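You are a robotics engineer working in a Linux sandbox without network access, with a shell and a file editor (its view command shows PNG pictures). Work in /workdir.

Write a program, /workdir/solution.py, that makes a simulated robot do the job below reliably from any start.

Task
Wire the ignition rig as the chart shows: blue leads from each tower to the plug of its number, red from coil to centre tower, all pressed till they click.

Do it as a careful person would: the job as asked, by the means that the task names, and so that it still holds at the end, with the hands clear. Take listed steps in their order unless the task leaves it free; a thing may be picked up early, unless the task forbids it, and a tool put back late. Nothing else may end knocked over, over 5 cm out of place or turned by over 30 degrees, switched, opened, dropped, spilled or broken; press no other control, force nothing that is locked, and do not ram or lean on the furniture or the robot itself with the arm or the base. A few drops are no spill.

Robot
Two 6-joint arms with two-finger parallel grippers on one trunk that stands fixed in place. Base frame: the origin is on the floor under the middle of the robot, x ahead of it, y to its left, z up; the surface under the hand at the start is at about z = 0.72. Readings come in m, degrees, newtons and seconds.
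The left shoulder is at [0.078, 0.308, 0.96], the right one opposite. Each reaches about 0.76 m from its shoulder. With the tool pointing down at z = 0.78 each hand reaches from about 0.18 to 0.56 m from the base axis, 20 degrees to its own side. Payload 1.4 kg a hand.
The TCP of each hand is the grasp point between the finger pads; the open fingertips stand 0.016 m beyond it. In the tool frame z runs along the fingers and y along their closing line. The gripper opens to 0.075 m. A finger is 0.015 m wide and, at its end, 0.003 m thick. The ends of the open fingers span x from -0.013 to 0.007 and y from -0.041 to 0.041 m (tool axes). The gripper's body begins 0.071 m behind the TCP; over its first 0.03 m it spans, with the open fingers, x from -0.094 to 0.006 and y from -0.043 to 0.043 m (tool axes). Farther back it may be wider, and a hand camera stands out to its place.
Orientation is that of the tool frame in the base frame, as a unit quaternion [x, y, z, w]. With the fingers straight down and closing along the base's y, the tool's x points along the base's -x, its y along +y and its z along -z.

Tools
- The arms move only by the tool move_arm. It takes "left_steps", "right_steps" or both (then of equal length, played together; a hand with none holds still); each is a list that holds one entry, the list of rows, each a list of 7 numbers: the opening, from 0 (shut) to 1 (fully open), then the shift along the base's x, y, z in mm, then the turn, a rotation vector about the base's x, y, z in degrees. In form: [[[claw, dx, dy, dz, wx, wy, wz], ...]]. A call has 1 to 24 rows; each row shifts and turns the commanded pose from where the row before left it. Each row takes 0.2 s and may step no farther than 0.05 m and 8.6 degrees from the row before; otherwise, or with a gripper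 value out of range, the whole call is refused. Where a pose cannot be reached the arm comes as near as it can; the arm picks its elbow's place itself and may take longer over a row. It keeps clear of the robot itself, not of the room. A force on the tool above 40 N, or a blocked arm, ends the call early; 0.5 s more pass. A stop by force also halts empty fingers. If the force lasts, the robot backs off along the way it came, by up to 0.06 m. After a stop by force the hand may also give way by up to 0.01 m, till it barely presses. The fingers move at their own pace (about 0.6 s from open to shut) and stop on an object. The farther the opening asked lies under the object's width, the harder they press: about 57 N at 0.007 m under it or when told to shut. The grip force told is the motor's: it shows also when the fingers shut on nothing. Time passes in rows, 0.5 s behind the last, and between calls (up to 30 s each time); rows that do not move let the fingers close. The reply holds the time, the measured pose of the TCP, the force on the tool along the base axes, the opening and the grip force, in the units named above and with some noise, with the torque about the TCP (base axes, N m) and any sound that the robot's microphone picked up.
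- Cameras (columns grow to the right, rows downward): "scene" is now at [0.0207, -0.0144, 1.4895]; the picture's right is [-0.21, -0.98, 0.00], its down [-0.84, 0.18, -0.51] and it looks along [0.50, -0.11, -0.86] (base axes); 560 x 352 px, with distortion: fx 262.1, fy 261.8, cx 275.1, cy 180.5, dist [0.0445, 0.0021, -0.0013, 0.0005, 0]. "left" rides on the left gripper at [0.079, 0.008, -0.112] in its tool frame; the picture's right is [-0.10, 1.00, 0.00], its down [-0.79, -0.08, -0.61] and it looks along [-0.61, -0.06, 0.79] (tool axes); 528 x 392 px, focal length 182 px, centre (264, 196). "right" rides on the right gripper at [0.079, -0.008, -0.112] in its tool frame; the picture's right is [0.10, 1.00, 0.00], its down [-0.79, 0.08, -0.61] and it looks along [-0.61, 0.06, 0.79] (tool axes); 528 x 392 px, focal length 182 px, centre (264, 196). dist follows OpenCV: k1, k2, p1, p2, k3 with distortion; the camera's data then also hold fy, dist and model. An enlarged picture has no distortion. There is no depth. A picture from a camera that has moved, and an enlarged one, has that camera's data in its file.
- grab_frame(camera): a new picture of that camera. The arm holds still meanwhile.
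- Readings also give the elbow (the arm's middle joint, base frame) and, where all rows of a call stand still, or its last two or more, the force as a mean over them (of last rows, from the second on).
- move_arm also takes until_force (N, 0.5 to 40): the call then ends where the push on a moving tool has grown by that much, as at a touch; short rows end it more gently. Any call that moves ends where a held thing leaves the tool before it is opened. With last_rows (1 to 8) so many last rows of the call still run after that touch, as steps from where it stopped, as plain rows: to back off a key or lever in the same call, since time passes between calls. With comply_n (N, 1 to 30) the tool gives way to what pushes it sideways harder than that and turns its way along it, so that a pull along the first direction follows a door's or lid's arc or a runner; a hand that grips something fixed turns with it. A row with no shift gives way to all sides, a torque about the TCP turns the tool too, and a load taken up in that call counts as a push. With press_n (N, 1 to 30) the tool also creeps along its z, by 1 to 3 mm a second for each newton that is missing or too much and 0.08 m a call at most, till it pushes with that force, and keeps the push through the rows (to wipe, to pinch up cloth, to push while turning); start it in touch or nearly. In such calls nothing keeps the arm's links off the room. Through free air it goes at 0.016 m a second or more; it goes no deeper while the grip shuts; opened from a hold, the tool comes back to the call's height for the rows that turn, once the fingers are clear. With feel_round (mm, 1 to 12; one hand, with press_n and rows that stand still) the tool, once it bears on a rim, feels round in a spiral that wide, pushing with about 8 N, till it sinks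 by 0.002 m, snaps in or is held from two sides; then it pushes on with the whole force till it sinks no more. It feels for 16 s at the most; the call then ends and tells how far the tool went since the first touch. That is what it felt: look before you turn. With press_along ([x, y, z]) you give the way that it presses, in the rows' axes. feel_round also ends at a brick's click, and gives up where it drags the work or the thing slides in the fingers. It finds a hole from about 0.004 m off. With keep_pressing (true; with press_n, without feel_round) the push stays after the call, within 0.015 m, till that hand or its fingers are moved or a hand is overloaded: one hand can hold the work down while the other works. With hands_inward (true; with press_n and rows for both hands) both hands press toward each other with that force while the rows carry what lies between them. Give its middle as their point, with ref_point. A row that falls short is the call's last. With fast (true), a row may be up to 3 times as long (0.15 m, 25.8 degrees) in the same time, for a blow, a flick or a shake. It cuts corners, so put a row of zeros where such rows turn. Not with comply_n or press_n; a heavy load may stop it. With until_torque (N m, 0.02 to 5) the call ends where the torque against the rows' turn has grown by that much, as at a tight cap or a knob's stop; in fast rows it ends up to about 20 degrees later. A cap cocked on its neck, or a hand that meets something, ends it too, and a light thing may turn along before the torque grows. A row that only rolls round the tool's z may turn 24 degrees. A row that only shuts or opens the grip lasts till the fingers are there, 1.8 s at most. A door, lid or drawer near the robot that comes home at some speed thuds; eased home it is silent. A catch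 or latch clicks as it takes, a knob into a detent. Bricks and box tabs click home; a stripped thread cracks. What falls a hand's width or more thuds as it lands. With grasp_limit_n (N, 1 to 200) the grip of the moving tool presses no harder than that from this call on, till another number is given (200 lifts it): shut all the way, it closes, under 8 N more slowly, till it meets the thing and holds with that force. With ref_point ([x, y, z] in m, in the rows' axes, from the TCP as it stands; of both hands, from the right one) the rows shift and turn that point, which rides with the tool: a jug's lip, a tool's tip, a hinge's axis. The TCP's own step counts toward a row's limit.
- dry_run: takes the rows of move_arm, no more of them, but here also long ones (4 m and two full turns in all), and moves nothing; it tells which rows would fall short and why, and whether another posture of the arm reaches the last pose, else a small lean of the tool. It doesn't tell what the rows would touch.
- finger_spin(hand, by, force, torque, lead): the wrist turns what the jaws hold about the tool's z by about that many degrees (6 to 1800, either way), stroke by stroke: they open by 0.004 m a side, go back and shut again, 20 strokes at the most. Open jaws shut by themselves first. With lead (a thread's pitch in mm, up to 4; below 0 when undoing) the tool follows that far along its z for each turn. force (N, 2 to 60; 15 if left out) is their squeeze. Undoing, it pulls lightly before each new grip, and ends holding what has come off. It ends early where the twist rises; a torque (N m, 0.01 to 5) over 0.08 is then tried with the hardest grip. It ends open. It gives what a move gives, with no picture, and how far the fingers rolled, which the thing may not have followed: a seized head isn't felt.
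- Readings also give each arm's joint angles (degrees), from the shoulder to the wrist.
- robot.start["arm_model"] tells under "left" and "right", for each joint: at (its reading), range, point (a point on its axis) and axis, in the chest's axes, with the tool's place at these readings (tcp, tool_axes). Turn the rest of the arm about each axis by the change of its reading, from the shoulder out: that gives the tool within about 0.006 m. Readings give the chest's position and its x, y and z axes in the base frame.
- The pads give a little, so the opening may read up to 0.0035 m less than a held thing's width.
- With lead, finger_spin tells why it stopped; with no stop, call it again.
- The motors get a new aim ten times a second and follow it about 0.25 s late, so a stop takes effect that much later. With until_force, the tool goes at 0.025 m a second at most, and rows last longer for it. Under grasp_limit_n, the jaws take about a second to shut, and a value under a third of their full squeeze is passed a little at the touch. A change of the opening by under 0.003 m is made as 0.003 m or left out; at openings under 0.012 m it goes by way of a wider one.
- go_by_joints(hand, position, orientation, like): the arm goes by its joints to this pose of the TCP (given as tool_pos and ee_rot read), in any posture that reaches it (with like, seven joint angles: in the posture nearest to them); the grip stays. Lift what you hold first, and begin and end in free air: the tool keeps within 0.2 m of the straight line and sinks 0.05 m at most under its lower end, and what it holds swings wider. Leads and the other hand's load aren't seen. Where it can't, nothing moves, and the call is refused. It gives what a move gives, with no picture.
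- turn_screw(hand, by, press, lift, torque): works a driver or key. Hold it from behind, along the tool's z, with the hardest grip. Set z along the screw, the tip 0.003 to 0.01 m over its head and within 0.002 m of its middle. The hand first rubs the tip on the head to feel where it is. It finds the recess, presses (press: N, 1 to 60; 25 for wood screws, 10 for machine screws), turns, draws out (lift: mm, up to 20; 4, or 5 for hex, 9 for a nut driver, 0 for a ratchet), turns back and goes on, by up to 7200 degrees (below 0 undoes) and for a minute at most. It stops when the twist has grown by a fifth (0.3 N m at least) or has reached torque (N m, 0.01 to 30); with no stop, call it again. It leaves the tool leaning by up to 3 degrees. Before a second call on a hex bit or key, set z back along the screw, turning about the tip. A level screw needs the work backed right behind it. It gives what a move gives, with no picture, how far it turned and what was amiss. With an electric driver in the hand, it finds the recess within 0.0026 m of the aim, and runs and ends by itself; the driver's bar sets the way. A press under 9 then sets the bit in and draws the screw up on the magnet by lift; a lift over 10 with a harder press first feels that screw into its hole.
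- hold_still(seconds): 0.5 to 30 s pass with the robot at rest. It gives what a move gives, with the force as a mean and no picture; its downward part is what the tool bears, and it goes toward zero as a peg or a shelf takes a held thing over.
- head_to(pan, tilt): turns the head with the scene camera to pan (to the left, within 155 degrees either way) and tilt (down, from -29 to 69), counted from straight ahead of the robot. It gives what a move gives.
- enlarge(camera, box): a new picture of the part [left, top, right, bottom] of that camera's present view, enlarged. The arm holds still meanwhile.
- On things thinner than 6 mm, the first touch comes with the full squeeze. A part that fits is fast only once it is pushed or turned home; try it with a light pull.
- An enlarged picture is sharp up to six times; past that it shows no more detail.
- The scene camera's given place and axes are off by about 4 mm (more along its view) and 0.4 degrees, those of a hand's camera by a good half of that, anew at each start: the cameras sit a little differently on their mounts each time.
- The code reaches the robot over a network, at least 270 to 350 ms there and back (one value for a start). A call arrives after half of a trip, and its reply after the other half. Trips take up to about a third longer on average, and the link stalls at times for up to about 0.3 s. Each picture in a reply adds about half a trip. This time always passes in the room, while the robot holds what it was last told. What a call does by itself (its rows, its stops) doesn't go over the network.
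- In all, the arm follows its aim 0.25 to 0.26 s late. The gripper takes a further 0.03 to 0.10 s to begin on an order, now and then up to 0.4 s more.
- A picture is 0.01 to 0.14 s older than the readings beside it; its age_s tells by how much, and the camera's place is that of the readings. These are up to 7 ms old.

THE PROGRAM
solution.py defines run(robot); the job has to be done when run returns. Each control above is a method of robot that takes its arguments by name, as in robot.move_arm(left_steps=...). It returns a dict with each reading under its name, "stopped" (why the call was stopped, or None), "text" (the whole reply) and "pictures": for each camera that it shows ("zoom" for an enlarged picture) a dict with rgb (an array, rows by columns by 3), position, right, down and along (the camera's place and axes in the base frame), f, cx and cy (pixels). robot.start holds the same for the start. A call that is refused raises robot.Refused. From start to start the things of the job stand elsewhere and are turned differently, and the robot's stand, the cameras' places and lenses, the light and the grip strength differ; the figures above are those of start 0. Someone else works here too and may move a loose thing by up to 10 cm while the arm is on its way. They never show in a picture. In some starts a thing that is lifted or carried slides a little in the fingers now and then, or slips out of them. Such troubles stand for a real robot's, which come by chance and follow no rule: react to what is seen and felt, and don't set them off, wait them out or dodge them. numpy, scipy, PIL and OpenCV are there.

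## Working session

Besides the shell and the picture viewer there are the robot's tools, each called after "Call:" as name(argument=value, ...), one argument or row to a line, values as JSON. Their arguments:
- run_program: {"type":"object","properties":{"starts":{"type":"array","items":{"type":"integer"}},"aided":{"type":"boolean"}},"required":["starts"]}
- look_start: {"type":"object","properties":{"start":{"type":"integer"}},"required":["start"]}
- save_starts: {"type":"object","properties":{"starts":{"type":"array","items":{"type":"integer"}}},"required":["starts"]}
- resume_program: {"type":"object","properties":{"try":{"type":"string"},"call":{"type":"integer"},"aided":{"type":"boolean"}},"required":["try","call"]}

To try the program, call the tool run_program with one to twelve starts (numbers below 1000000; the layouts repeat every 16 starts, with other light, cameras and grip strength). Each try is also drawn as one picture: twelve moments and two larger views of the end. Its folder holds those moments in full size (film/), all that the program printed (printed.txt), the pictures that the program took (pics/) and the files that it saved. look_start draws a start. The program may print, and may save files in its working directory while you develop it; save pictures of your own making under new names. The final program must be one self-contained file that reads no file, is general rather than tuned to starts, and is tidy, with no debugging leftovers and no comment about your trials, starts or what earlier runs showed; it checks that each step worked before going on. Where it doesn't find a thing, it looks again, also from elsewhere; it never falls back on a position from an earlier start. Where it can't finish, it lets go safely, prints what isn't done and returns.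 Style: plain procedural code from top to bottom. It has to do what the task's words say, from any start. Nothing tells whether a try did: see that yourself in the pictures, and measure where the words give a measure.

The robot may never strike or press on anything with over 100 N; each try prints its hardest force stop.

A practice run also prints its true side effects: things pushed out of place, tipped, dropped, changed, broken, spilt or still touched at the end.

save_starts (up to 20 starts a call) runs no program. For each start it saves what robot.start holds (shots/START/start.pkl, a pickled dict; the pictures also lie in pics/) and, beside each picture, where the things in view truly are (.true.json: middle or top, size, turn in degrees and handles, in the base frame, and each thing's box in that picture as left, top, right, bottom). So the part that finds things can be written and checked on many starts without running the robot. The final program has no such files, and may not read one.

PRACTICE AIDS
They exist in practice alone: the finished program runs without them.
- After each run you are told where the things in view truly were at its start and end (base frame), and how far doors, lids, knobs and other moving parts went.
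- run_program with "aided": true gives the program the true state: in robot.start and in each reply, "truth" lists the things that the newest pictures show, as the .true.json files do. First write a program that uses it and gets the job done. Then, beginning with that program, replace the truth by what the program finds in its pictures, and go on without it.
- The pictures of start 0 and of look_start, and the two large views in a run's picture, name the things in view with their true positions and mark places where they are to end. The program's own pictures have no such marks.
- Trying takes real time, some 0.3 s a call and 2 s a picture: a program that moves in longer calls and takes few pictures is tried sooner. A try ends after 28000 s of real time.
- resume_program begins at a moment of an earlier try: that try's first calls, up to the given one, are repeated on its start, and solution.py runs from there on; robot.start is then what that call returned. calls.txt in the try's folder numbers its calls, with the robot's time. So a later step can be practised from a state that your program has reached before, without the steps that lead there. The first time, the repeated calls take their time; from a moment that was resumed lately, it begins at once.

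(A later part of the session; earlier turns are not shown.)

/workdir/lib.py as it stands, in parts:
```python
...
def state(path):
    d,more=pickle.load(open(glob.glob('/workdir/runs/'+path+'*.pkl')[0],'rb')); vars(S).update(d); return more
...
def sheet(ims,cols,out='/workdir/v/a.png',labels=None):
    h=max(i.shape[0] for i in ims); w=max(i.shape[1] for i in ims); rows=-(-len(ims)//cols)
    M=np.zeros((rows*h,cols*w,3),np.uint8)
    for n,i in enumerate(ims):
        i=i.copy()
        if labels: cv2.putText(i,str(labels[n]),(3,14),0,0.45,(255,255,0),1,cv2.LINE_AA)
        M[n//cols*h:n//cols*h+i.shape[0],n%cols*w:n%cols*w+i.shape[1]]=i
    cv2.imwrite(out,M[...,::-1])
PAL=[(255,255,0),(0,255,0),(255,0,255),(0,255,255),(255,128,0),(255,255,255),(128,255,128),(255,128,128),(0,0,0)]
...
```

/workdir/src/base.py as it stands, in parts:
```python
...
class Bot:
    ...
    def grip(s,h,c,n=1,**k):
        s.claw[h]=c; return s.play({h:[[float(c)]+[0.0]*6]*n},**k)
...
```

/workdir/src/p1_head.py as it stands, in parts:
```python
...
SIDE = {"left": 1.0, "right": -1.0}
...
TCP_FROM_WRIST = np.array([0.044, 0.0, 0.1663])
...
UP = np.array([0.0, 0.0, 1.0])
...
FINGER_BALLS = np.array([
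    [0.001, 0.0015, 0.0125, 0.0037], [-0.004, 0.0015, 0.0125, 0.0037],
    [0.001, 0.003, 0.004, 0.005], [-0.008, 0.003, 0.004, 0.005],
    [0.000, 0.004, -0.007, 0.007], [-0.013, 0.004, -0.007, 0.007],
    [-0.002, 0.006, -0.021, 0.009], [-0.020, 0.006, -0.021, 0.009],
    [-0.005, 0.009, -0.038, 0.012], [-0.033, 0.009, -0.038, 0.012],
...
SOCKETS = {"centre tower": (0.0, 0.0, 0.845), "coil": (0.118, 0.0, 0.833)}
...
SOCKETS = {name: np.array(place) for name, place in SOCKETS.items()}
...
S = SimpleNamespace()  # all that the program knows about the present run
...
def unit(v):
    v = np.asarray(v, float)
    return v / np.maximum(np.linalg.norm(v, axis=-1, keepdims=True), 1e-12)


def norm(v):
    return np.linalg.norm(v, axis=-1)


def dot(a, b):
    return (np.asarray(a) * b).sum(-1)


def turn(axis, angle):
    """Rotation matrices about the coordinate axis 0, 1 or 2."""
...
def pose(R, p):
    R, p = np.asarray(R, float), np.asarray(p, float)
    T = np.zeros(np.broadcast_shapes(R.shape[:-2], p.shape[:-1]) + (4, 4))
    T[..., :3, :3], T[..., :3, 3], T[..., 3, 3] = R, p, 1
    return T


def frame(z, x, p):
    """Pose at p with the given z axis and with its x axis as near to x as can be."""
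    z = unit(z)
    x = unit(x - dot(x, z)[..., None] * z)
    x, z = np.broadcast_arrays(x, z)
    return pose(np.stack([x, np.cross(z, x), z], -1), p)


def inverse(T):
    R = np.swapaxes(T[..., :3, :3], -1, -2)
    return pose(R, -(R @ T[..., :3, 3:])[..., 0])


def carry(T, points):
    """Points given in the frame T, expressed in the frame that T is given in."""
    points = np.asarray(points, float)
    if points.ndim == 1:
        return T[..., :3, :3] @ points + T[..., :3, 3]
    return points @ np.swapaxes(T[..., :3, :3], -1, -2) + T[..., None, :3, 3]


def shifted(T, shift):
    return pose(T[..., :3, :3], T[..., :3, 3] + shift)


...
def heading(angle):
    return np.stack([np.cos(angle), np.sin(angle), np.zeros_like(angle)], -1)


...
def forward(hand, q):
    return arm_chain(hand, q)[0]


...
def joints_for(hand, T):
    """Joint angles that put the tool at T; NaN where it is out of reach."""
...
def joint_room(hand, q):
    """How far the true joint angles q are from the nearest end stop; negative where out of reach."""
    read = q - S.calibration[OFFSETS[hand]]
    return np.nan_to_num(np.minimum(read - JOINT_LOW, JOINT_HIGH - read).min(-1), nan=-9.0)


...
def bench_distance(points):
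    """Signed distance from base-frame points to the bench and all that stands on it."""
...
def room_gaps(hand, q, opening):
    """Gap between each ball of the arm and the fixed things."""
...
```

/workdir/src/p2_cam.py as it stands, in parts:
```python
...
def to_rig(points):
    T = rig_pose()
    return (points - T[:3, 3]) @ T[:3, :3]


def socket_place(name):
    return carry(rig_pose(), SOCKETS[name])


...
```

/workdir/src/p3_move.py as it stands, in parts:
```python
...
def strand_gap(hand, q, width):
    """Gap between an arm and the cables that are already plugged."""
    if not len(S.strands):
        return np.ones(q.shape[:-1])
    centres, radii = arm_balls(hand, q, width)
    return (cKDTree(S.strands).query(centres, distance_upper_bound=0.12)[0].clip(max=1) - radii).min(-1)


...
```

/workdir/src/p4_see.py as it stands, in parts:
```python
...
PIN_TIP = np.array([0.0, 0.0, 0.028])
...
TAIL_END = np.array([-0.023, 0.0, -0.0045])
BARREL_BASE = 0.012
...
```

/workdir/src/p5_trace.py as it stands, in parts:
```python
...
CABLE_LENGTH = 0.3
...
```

View /workdir/v/a.png

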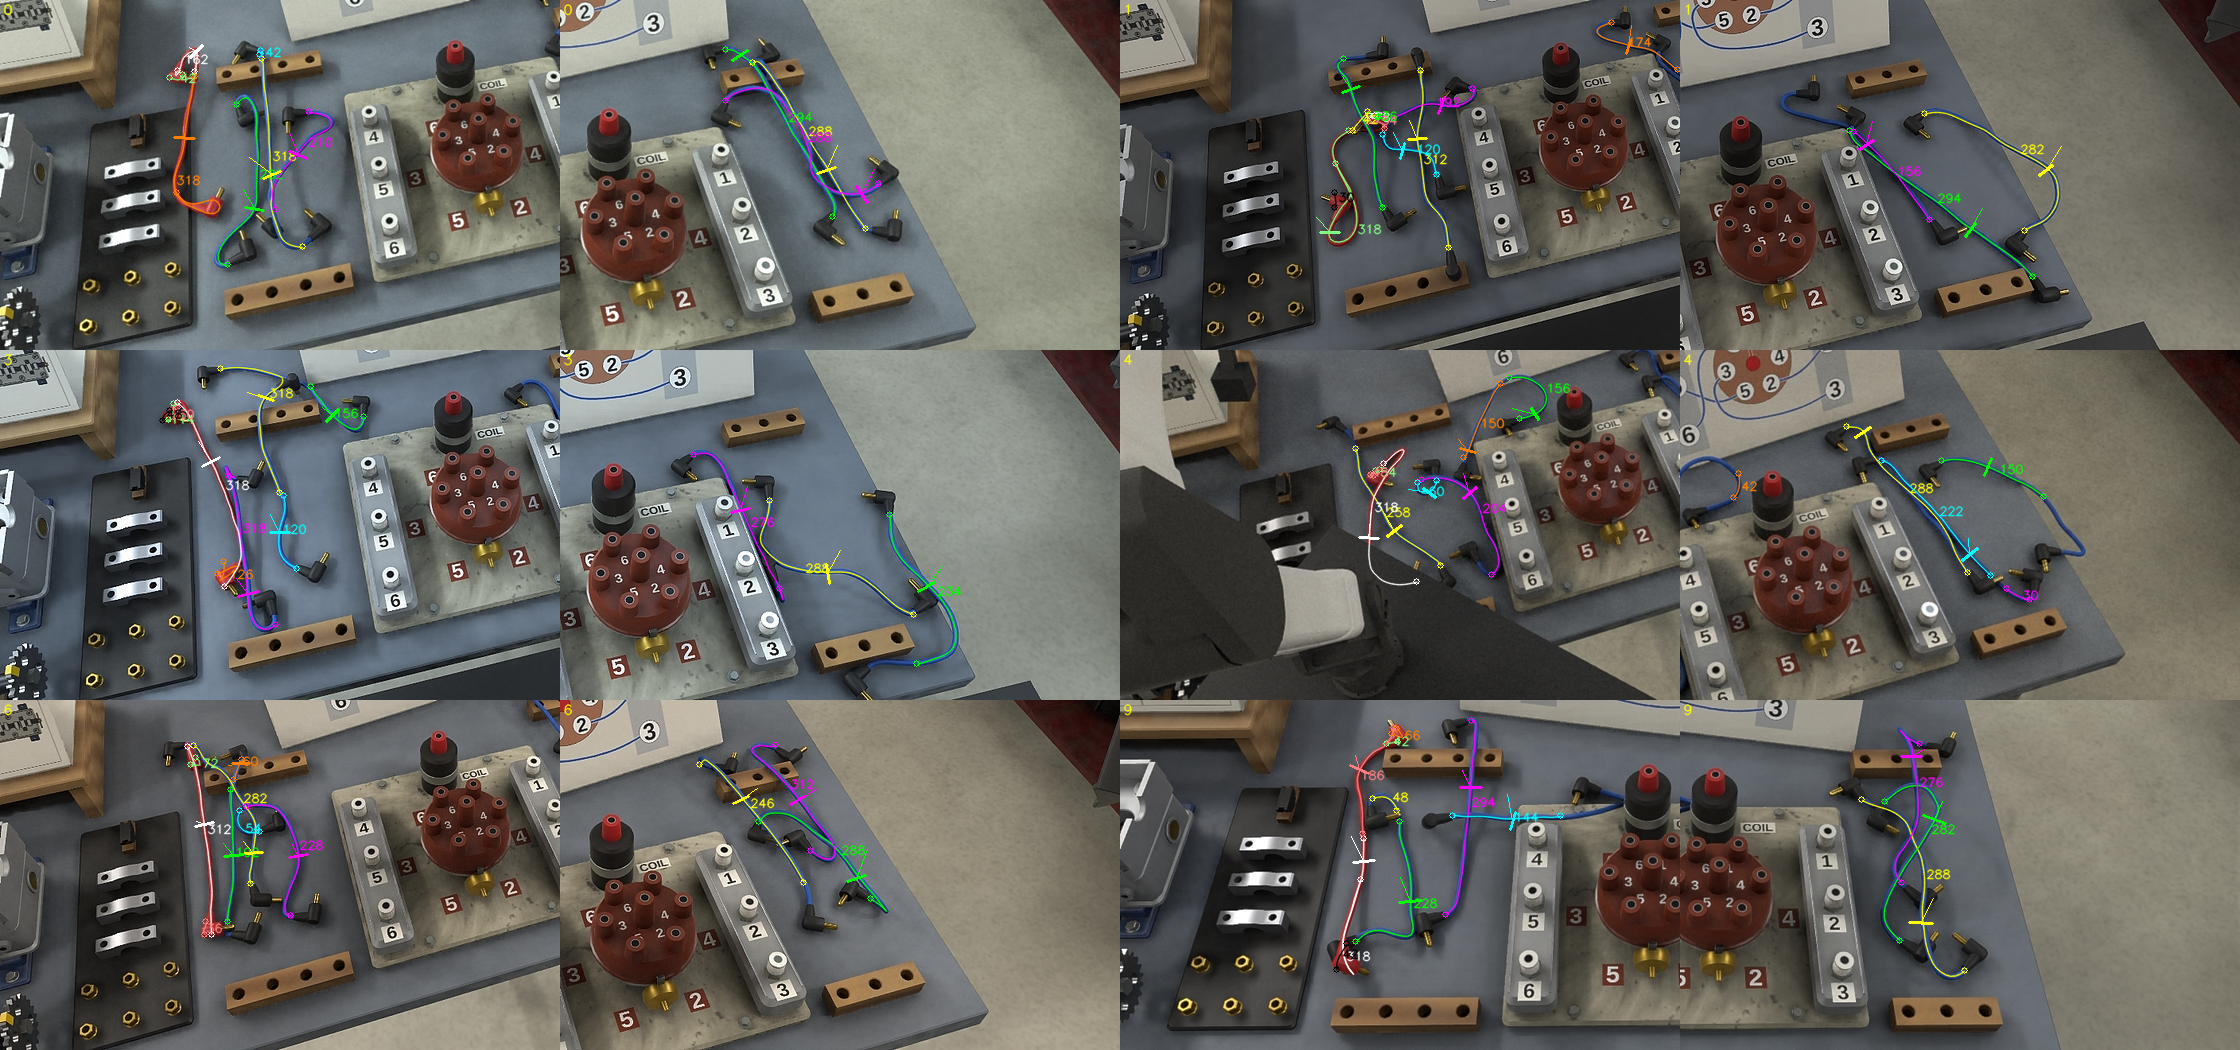

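```bash
cd /workdir && cat > src/p7_plan.py <<'E'


# ---------------------------------------------------------------- planning how the boots go in
# A grip is the tool's pose in the frame of the boot whose tail it holds.

GRIP_POINT = np.array([-0.0165, 0.0, -0.0045])
RELEASE_OPENING = 0.02
STIFFNESS = np.array([300.0, 300.0, 300.0, 11.0, 10.0, 9.0])  # of the joints, N m per radian
HEADINGS = np.radians(np.arange(-180, 180, 10))
LEANS, TILTS = (a.ravel() for a in np.meshgrid(np.radians(np.arange(-60, 61, 10)), np.radians([-20, -10, 0, 10, 20, 30])))
GRIPS = pose(turn(0, LEANS) @ turn(1, -TILTS), GRIP_POINT) @ pose(np.eye(3), [0.001, 0.0, -0.006])


def seated(name, tail_heading):
    """Pose of a boot that is home in a socket."""
    return frame(-UP, -heading(np.asarray(tail_heading, float)), socket_place(name) + BARREL_BASE * UP)


def yielding(hand, q, point):
    """How far the joints must be aimed beyond q for each newton that a point of the tool is to push down with."""
    T = forward(hand, q[..., None, :] + 1e-4 * np.eye(7, 6))
    height = dot(T[..., 2, :3], point[..., None, :]) + T[..., 2, 3]
    return (height[..., 6:] - height[..., :6]) / 1e-4 / STIFFNESS


def seating_costs(hand, name, grips):
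    """For each grip and heading of the tail, how awkward it is for the hand to press a boot into a socket."""
    boots = seated(name, HEADINGS)
    T = boots @ grips[:, None]
    q = joints_for(hand, T)
    pressing = q + 25 * yielding(hand, q, carry(inverse(grips), PIN_TIP)[:, None])
    room = np.minimum(joint_room(hand, q), joint_room(hand, joints_for(hand, shifted(T, 0.04 * UP))))
    room = np.minimum(np.minimum(room, joint_room(hand, pressing) + 0.05), np.nan_to_num(q[..., 2]) - 0.38)
    tail_gap = bench_distance(carry(boots, TAIL_END - np.outer([0, 0.012, 0.025], [1, 0, 0]))).min(1)
    good = (room > 0.06) & (tail_gap > 0.006)
    cost = np.full(room.shape, 99.0)
    if good.any():
        gaps = room_gaps(hand, q[good], RELEASE_OPENING)
        body, fingers = gaps[:, 2 * len(FINGER_BALLS):].min(1), gaps[:, :2 * len(FINGER_BALLS)].min(1)
        strut = unit(carry(T[good], -TCP_FROM_WRIST - [0, 0, 0.04]) - socket_place(name))
        cost[good] = (12 * np.maximum(0.3 - room[good], 0) ** 2 + 2.5 * (1 - strut[:, 2])
                      + 100 * np.maximum(0.025 - body, 0) + 250 * np.maximum(0.004 - fingers, 0)
                      + 99 * ((body < 0.006) | (fingers < -0.002))
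                      + 25 * np.maximum(0.008 - strand_gap(hand, q[good], RELEASE_OPENING), 0))
    return cost + 100 * np.maximum(0.014 - tail_gap, 0)


def loop_shapes(names):
    """For each pair of tail headings, the curve that a lead's cable would roughly take, seen from above."""
    ways = heading(HEADINGS)[:, :2]
    a, b = (socket_place(name)[:2] - TAIL_END[0] * ways for name in names)
    t = np.linspace(0, 1, 25)[:, None]
    chord = (1 - t) ** 2 * (1 + 2 * t) * a[:, None, None] + t ** 2 * (3 - 2 * t) * b[:, None]
    bulge = t * (1 - t) ** 2 * ways[:, None, None] + t ** 2 * (1 - t) * ways[:, None]
    size = np.full(chord.shape[:2] + (1, 1), 0.3)
    for _ in range(8):
        length = norm(np.diff(chord + size * bulge, axis=2)).sum(2)
        size = np.clip(size + 1.5 * (0.87 * CABLE_LENGTH - length)[..., None, None], 0.05, 1.2)
    return chord + size * bulge


def loop_costs(names):
    """For each pair of tail headings, how sharply the cable bends and how near it comes to free sockets."""
    curves = loop_shapes(names)
    steps = np.diff(curves, axis=2)
    bends = np.arccos(np.clip(dot(unit(steps[:, :, 1:]), unit(steps[:, :, :-1])), -1, 1))
    cost = 0.004 * np.minimum(bends ** 2 / np.maximum(norm(steps[:, :, 1:]), 0.008), 150).sum(2)
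    for name in SOCKETS:
        if name not in S.plugged:
            part = {names[0]: slice(8, None), names[1]: slice(-8)}.get(name, slice(None))
            nearest = norm(curves[:, :, part] - socket_place(name)[:2]).min(2)
            cost = cost + (0.8 if name in ("coil", "centre tower") else 2.0) * np.exp(-(nearest / 0.028) ** 2)
    return cost


def make_plan(names):
    """Costs of all the ways to put in one lead, with the better of the two ways to share its sockets out."""
    plans = []
    for pair in (names, names[::-1]):
        plan = SimpleNamespace(socket=dict(zip(SIDE, pair)), loop=loop_costs(pair), grip={})
        plan.seating = {hand: seating_costs(hand, plan.socket[hand], GRIPS) for hand in SIDE}
        crossed = socket_place(pair[1])[1] - socket_place(pair[0])[1]
        plan.cost = heading_costs(plan).min() + 20 * max(crossed, 0)
        plans.append(plan)
    return min(plans, key=lambda plan: plan.cost)


def heading_costs(plan):
    """Cost of each pair of tail headings (left, right), for the grips taken so far and else the best ones."""
    left, right = (seating_costs(hand, plan.socket[hand], plan.grip[hand][None])[0] if hand in plan.grip
                   else plan.seating[hand].min(0) for hand in SIDE)
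    return plan.loop + left[:, None] + right


def grip_costs(plan, hand):
    """Cost of the best way to go on after each of the grips."""
    plan.grip.pop(hand, None)
    others = heading_costs(plan).min(1 if hand == "left" else 0) - plan.seating[hand].min(0)
    cost = (plan.seating[hand] + others).min(1).reshape(len(set(TILTS)), -1)
    return (0.5 * cost + 0.5 * ndimage.uniform_filter(np.minimum(cost, cost.min() + 5), 3, mode="nearest")).ravel() + TILTS ** 2
E
cat > t12.py <<'E'
from lib import *
state('012_start0/ck_'); S.calibration[10:]=0
ims=[]
order=[int(c) for c in sys.argv[1]]
for rig in [(.424,-.084,0,0),(.374,-.13,0,0),(.47,-.18,0,0),(.39,.206,0,.785)]:
    S.calibration[:4]=rig; S.plugged={}; print(rig)
    im=np.full((500,500,3),40,np.uint8)
    px=lambda p:(250-to_rig(np.c_[p[...,:2].reshape(-1,2),np.zeros(p[...,0].size)])[:,1::-1]*1000).astype(np.int32)
    for n in SOCKETS: cv2.circle(im,tuple(px(socket_place(n))[0]),8,(255,255,255),1)
    for k in order:
        names=('coil','centre tower') if k==0 else ('tower %d'%k,'plug %d'%k)
        t=time.time(); p=make_plan(names); c=heading_costs(p); i,j=np.unravel_index(c.argmin(),c.shape)
        o=[]
        for h,a in zip(SIDE,(i,j)):
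            g=grip_costs(p,h); b=g.argmin(); o.append('%s %s psi %d lean %d tilt %d seat %.1f n %d'%(h[0],p.socket[h],np.degrees(HEADINGS[a]).round(),np.degrees(LEANS[b]).round(),np.degrees(TILTS[b]).round(),p.seating[h][:,a].min(),(g<g.min()+.7).sum()))
        print('  ',k,'%.1f loop %.1f'%(p.cost,p.loop[i,j]),o,'%.1fs'%(time.time()-t))
        cur=loop_shapes(list(p.socket.values()))[i,j]
        cur=np.vstack([socket_place(p.socket['left'])[:2],cur,socket_place(p.socket['right'])[:2]])
        cv2.polylines(im,[px(cur)],False,PAL[k],2,cv2.LINE_AA)
        for h,a in zip(SIDE,(i,j)): S.plugged[p.socket[h]]=seated(p.socket[h],HEADINGS[a])
    ims.append(im)
sheet(ims,4)
E
python3 t12.py 1256340
```

```text
(0.424, -0.084, 0, 0)
   1 0.5 loop 0.4 ['l tower 1 psi -20 lean 30 tilt 20 seat 0.1 n 15', 'r plug 1 psi -30 lean 0 tilt 10 seat 0.0 n 38'] 0.2s
   2 1.1 loop 0.8 ['l tower 2 psi -140 lean -20 tilt 10 seat 0.0 n 23', 'r plug 2 psi 130 lean 0 tilt 0 seat 0.2 n 27'] 0.2s
   5 0.8 loop 0.8 ['l plug 5 psi -130 lean -10 tilt 10 seat 0.0 n 30', 'r tower 5 psi 140 lean 10 tilt 10 seat 0.0 n 32'] 0.2s
   6 0.8 loop 0.8 ['l plug 6 psi 60 lean 0 tilt 10 seat 0.0 n 41', 'r tower 6 psi 90 lean 0 tilt 10 seat 0.0 n 38'] 0.2s
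   3 0.5 loop 0.4 ['l tower 3 psi 10 lean 20 tilt 10 seat 0.1 n 22', 'r plug 3 psi -10 lean 0 tilt 10 seat 0.0 n 37'] 0.2s
   4 0.4 loop 0.4 ['l plug 4 psi -90 lean -10 tilt 20 seat 0.0 n 24', 'r tower 4 psi -60 lean 0 tilt 10 seat 0.0 n 32'] 0.2s
   0 0.3 loop 0.2 ['l centre tower psi -120 lean -20 tilt 10 seat 0.0 n 41', 'r coil psi -80 lean -20 tilt 10 seat 0.1 n 42'] 0.2s
(0.374, -0.13, 0, 0)
   1 0.5 loop 0.4 ['l tower 1 psi -20 lean 30 tilt 20 seat 0.1 n 15', 'r plug 1 psi -30 lean 0 tilt 10 seat 0.0 n 40'] 0.2s
   2 1.2 loop 0.8 ['l tower 2 psi -140 lean -20 tilt 10 seat 0.0 n 23', 'r plug 2 psi 130 lean 0 tilt -10 seat 0.3 n 36'] 0.2s
   5 0.8 loop 0.8 ['l plug 5 psi -130 lean -10 tilt 10 seat 0.0 n 31', 'r tower 5 psi 140 lean 0 tilt 10 seat 0.0 n 34'] 0.2s
   6 0.9 loop 0.9 ['l plug 6 psi -20 lean 0 tilt 10 seat 0.0 n 37', 'r tower 6 psi 10 lean 0 tilt 10 seat 0.0 n 41'] 0.2s
   3 0.5 loop 0.4 ['l tower 3 psi 10 lean 20 tilt 10 seat 0.1 n 23', 'r plug 3 psi -10 lean 0 tilt 10 seat 0.0 n 35'] 0.2s
   4 0.4 loop 0.4 ['l plug 4 psi -90 lean 0 tilt 20 seat 0.0 n 25', 'r tower 4 psi -60 lean 0 tilt 10 seat 0.0 n 34'] 0.2s
   0 0.3 loop 0.2 ['l centre tower psi -60 lean -20 tilt 10 seat 0.1 n 39', 'r coil psi -60 lean -10 tilt 10 seat 0.0 n 42'] 0.2s
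(0.47, -0.18, 0, 0)
   1 1.2 loop 0.6 ['l tower 1 psi 0 lean 50 tilt 20 seat 0.6 n 8', 'r plug 1 psi -30 lean 0 tilt 10 seat 0.0 n 36'] 0.2s
   2 1.4 loop 0.7 ['l tower 2 psi -150 lean -40 tilt 10 seat 0.3 n 15', 'r plug 2 psi -120 lean 0 tilt 0 seat 0.4 n 31'] 0.2s
   5 1.0 loop 0.8 ['l plug 5 psi -140 lean -20 tilt 10 seat 0.0 n 24', 'r tower 5 psi 130 lean 0 tilt 0 seat 0.1 n 25'] 0.2s
   6 0.9 loop 0.9 ['l plug 6 psi -20 lean 10 tilt 0 seat 0.0 n 39', 'r tower 6 psi 10 lean 0 tilt 10 seat 0.0 n 38'] 0.2s
   3 0.6 loop 0.4 ['l tower 3 psi 10 lean 40 tilt 10 seat 0.2 n 15', 'r plug 3 psi -10 lean 0 tilt 10 seat 0.0 n 35'] 0.2s
   4 0.6 loop 0.4 ['l plug 4 psi -90 lean -30 tilt 20 seat 0.2 n 12', 'r tower 4 psi -60 lean 0 tilt 10 seat 0.0 n 30'] 0.2s
   0 0.7 loop 0.2 ['l centre tower psi -120 lean -40 tilt 10 seat 0.3 n 21', 'r coil psi -90 lean -20 tilt 10 seat 0.1 n 39'] 0.2s
(0.39, 0.206, 0, 0.785)
   1 1.0 loop 0.5 ['l tower 1 psi 20 lean 0 tilt 10 seat 0.0 n 36', 'r plug 1 psi -20 lean -50 tilt 20 seat 0.5 n 13'] 0.2s
   2 1.3 loop 0.8 ['l tower 2 psi -110 lean 0 tilt 10 seat 0.0 n 35', 'r plug 2 psi -70 lean -20 tilt -20 seat 0.4 n 17'] 0.2s
   5 1.4 loop 1.1 ['l plug 5 psi -100 lean 0 tilt 10 seat 0.0 n 30', 'r tower 5 psi 170 lean 30 tilt 0 seat 0.3 n 15'] 0.2s
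   6 1.3 loop 1.2 ['l tower 6 psi 0 lean 0 tilt 10 seat 0.0 n 33', 'r plug 6 psi 70 lean -20 tilt 30 seat 0.1 n 5'] 0.2s
   3 0.5 loop 0.5 ['l tower 3 psi 60 lean 10 tilt 10 seat 0.0 n 32', 'r plug 3 psi 40 lean -20 tilt 20 seat 0.0 n 24'] 0.2s
   4 0.6 loop 0.4 ['l plug 4 psi -40 lean 0 tilt 10 seat 0.0 n 30', 'r tower 4 psi -20 lean -40 tilt 10 seat 0.2 n 19'] 0.2s
   0 0.4 loop 0.2 ['l coil psi 100 lean 0 tilt 10 seat 0.0 n 45', 'r centre tower psi 110 lean -40 tilt 10 seat 0.2 n 30'] 0.2s
```

View /workdir/v/a.png

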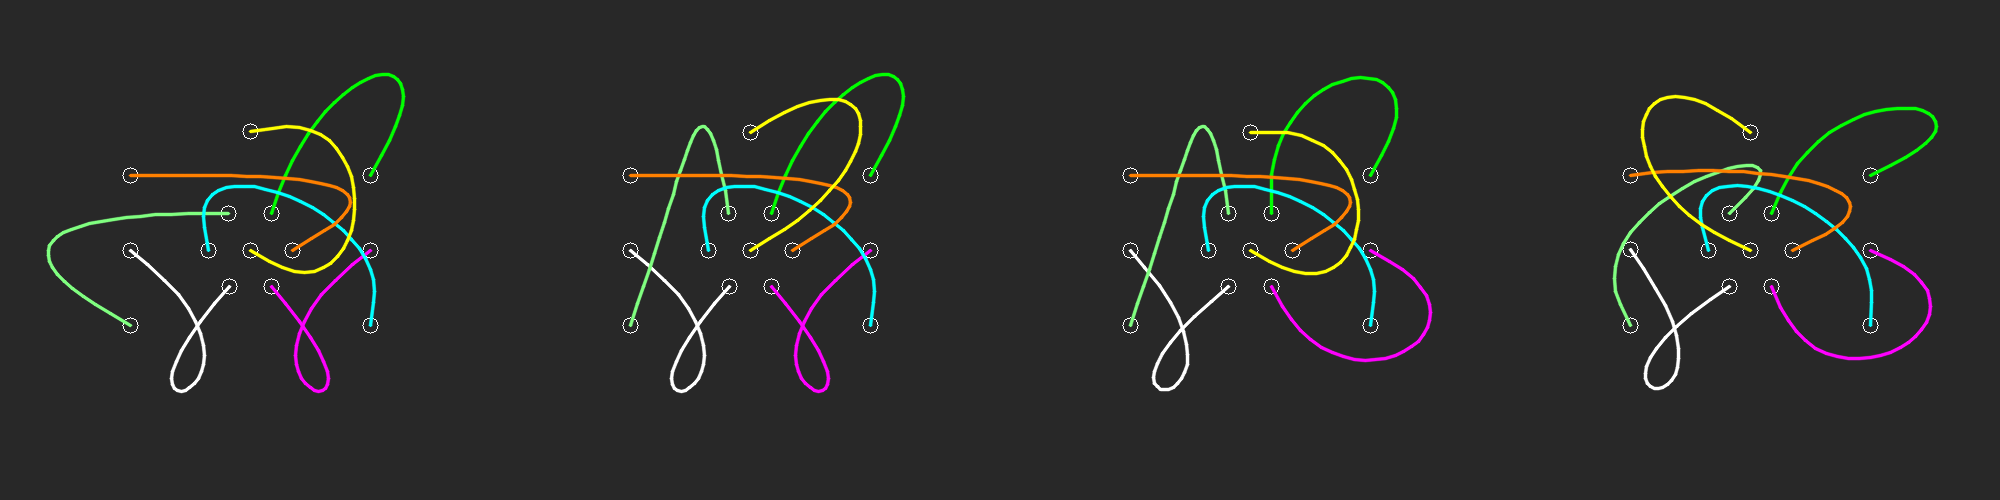

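```bash
cd /workdir && ls && ls src && wc -l src/*
```

```text
ba0.py
ba1.pkl
ba1.py
ba2.pkl
ba2.py
ba3.py
ba4.py
col0.py
dev.py
lib.py
mk.sh
mont.py
ortho.py
pics
rig0.npy
runs
shots
solution.py
src
start0
t1.py
t10.py
t11.py
t12.py
t2.py
t3.py
t4.py
t5.py
t6.pkl
t6.py
t7.py
t8.py
t9.py
tip0.py
v
base.py
dev_tail.py
e1.py
e2.py
e3.py
e4.py
e5.py
e6.py
e7.py
e8.py
e9.py
p1_head.py
p2_cam.py
p3_move.py
p4_see.py
p5_trace.py
p6_pick.py
p7_plan.py
   80 src/base.py
   26 src/dev_tail.py
   15 src/e1.py
   31 src/e2.py
   22 src/e3.py
   35 src/e4.py
   33 src/e5.py
   15 src/e6.py
   22 src/e7.py
   51 src/e8.py
   39 src/e9.py
  271 src/p1_head.py
  285 src/p2_cam.py
  219 src/p3_move.py
  126 src/p4_see.py
  170 src/p5_trace.py
  126 src/p6_pick.py
  100 src/p7_plan.py
 1666 total
```

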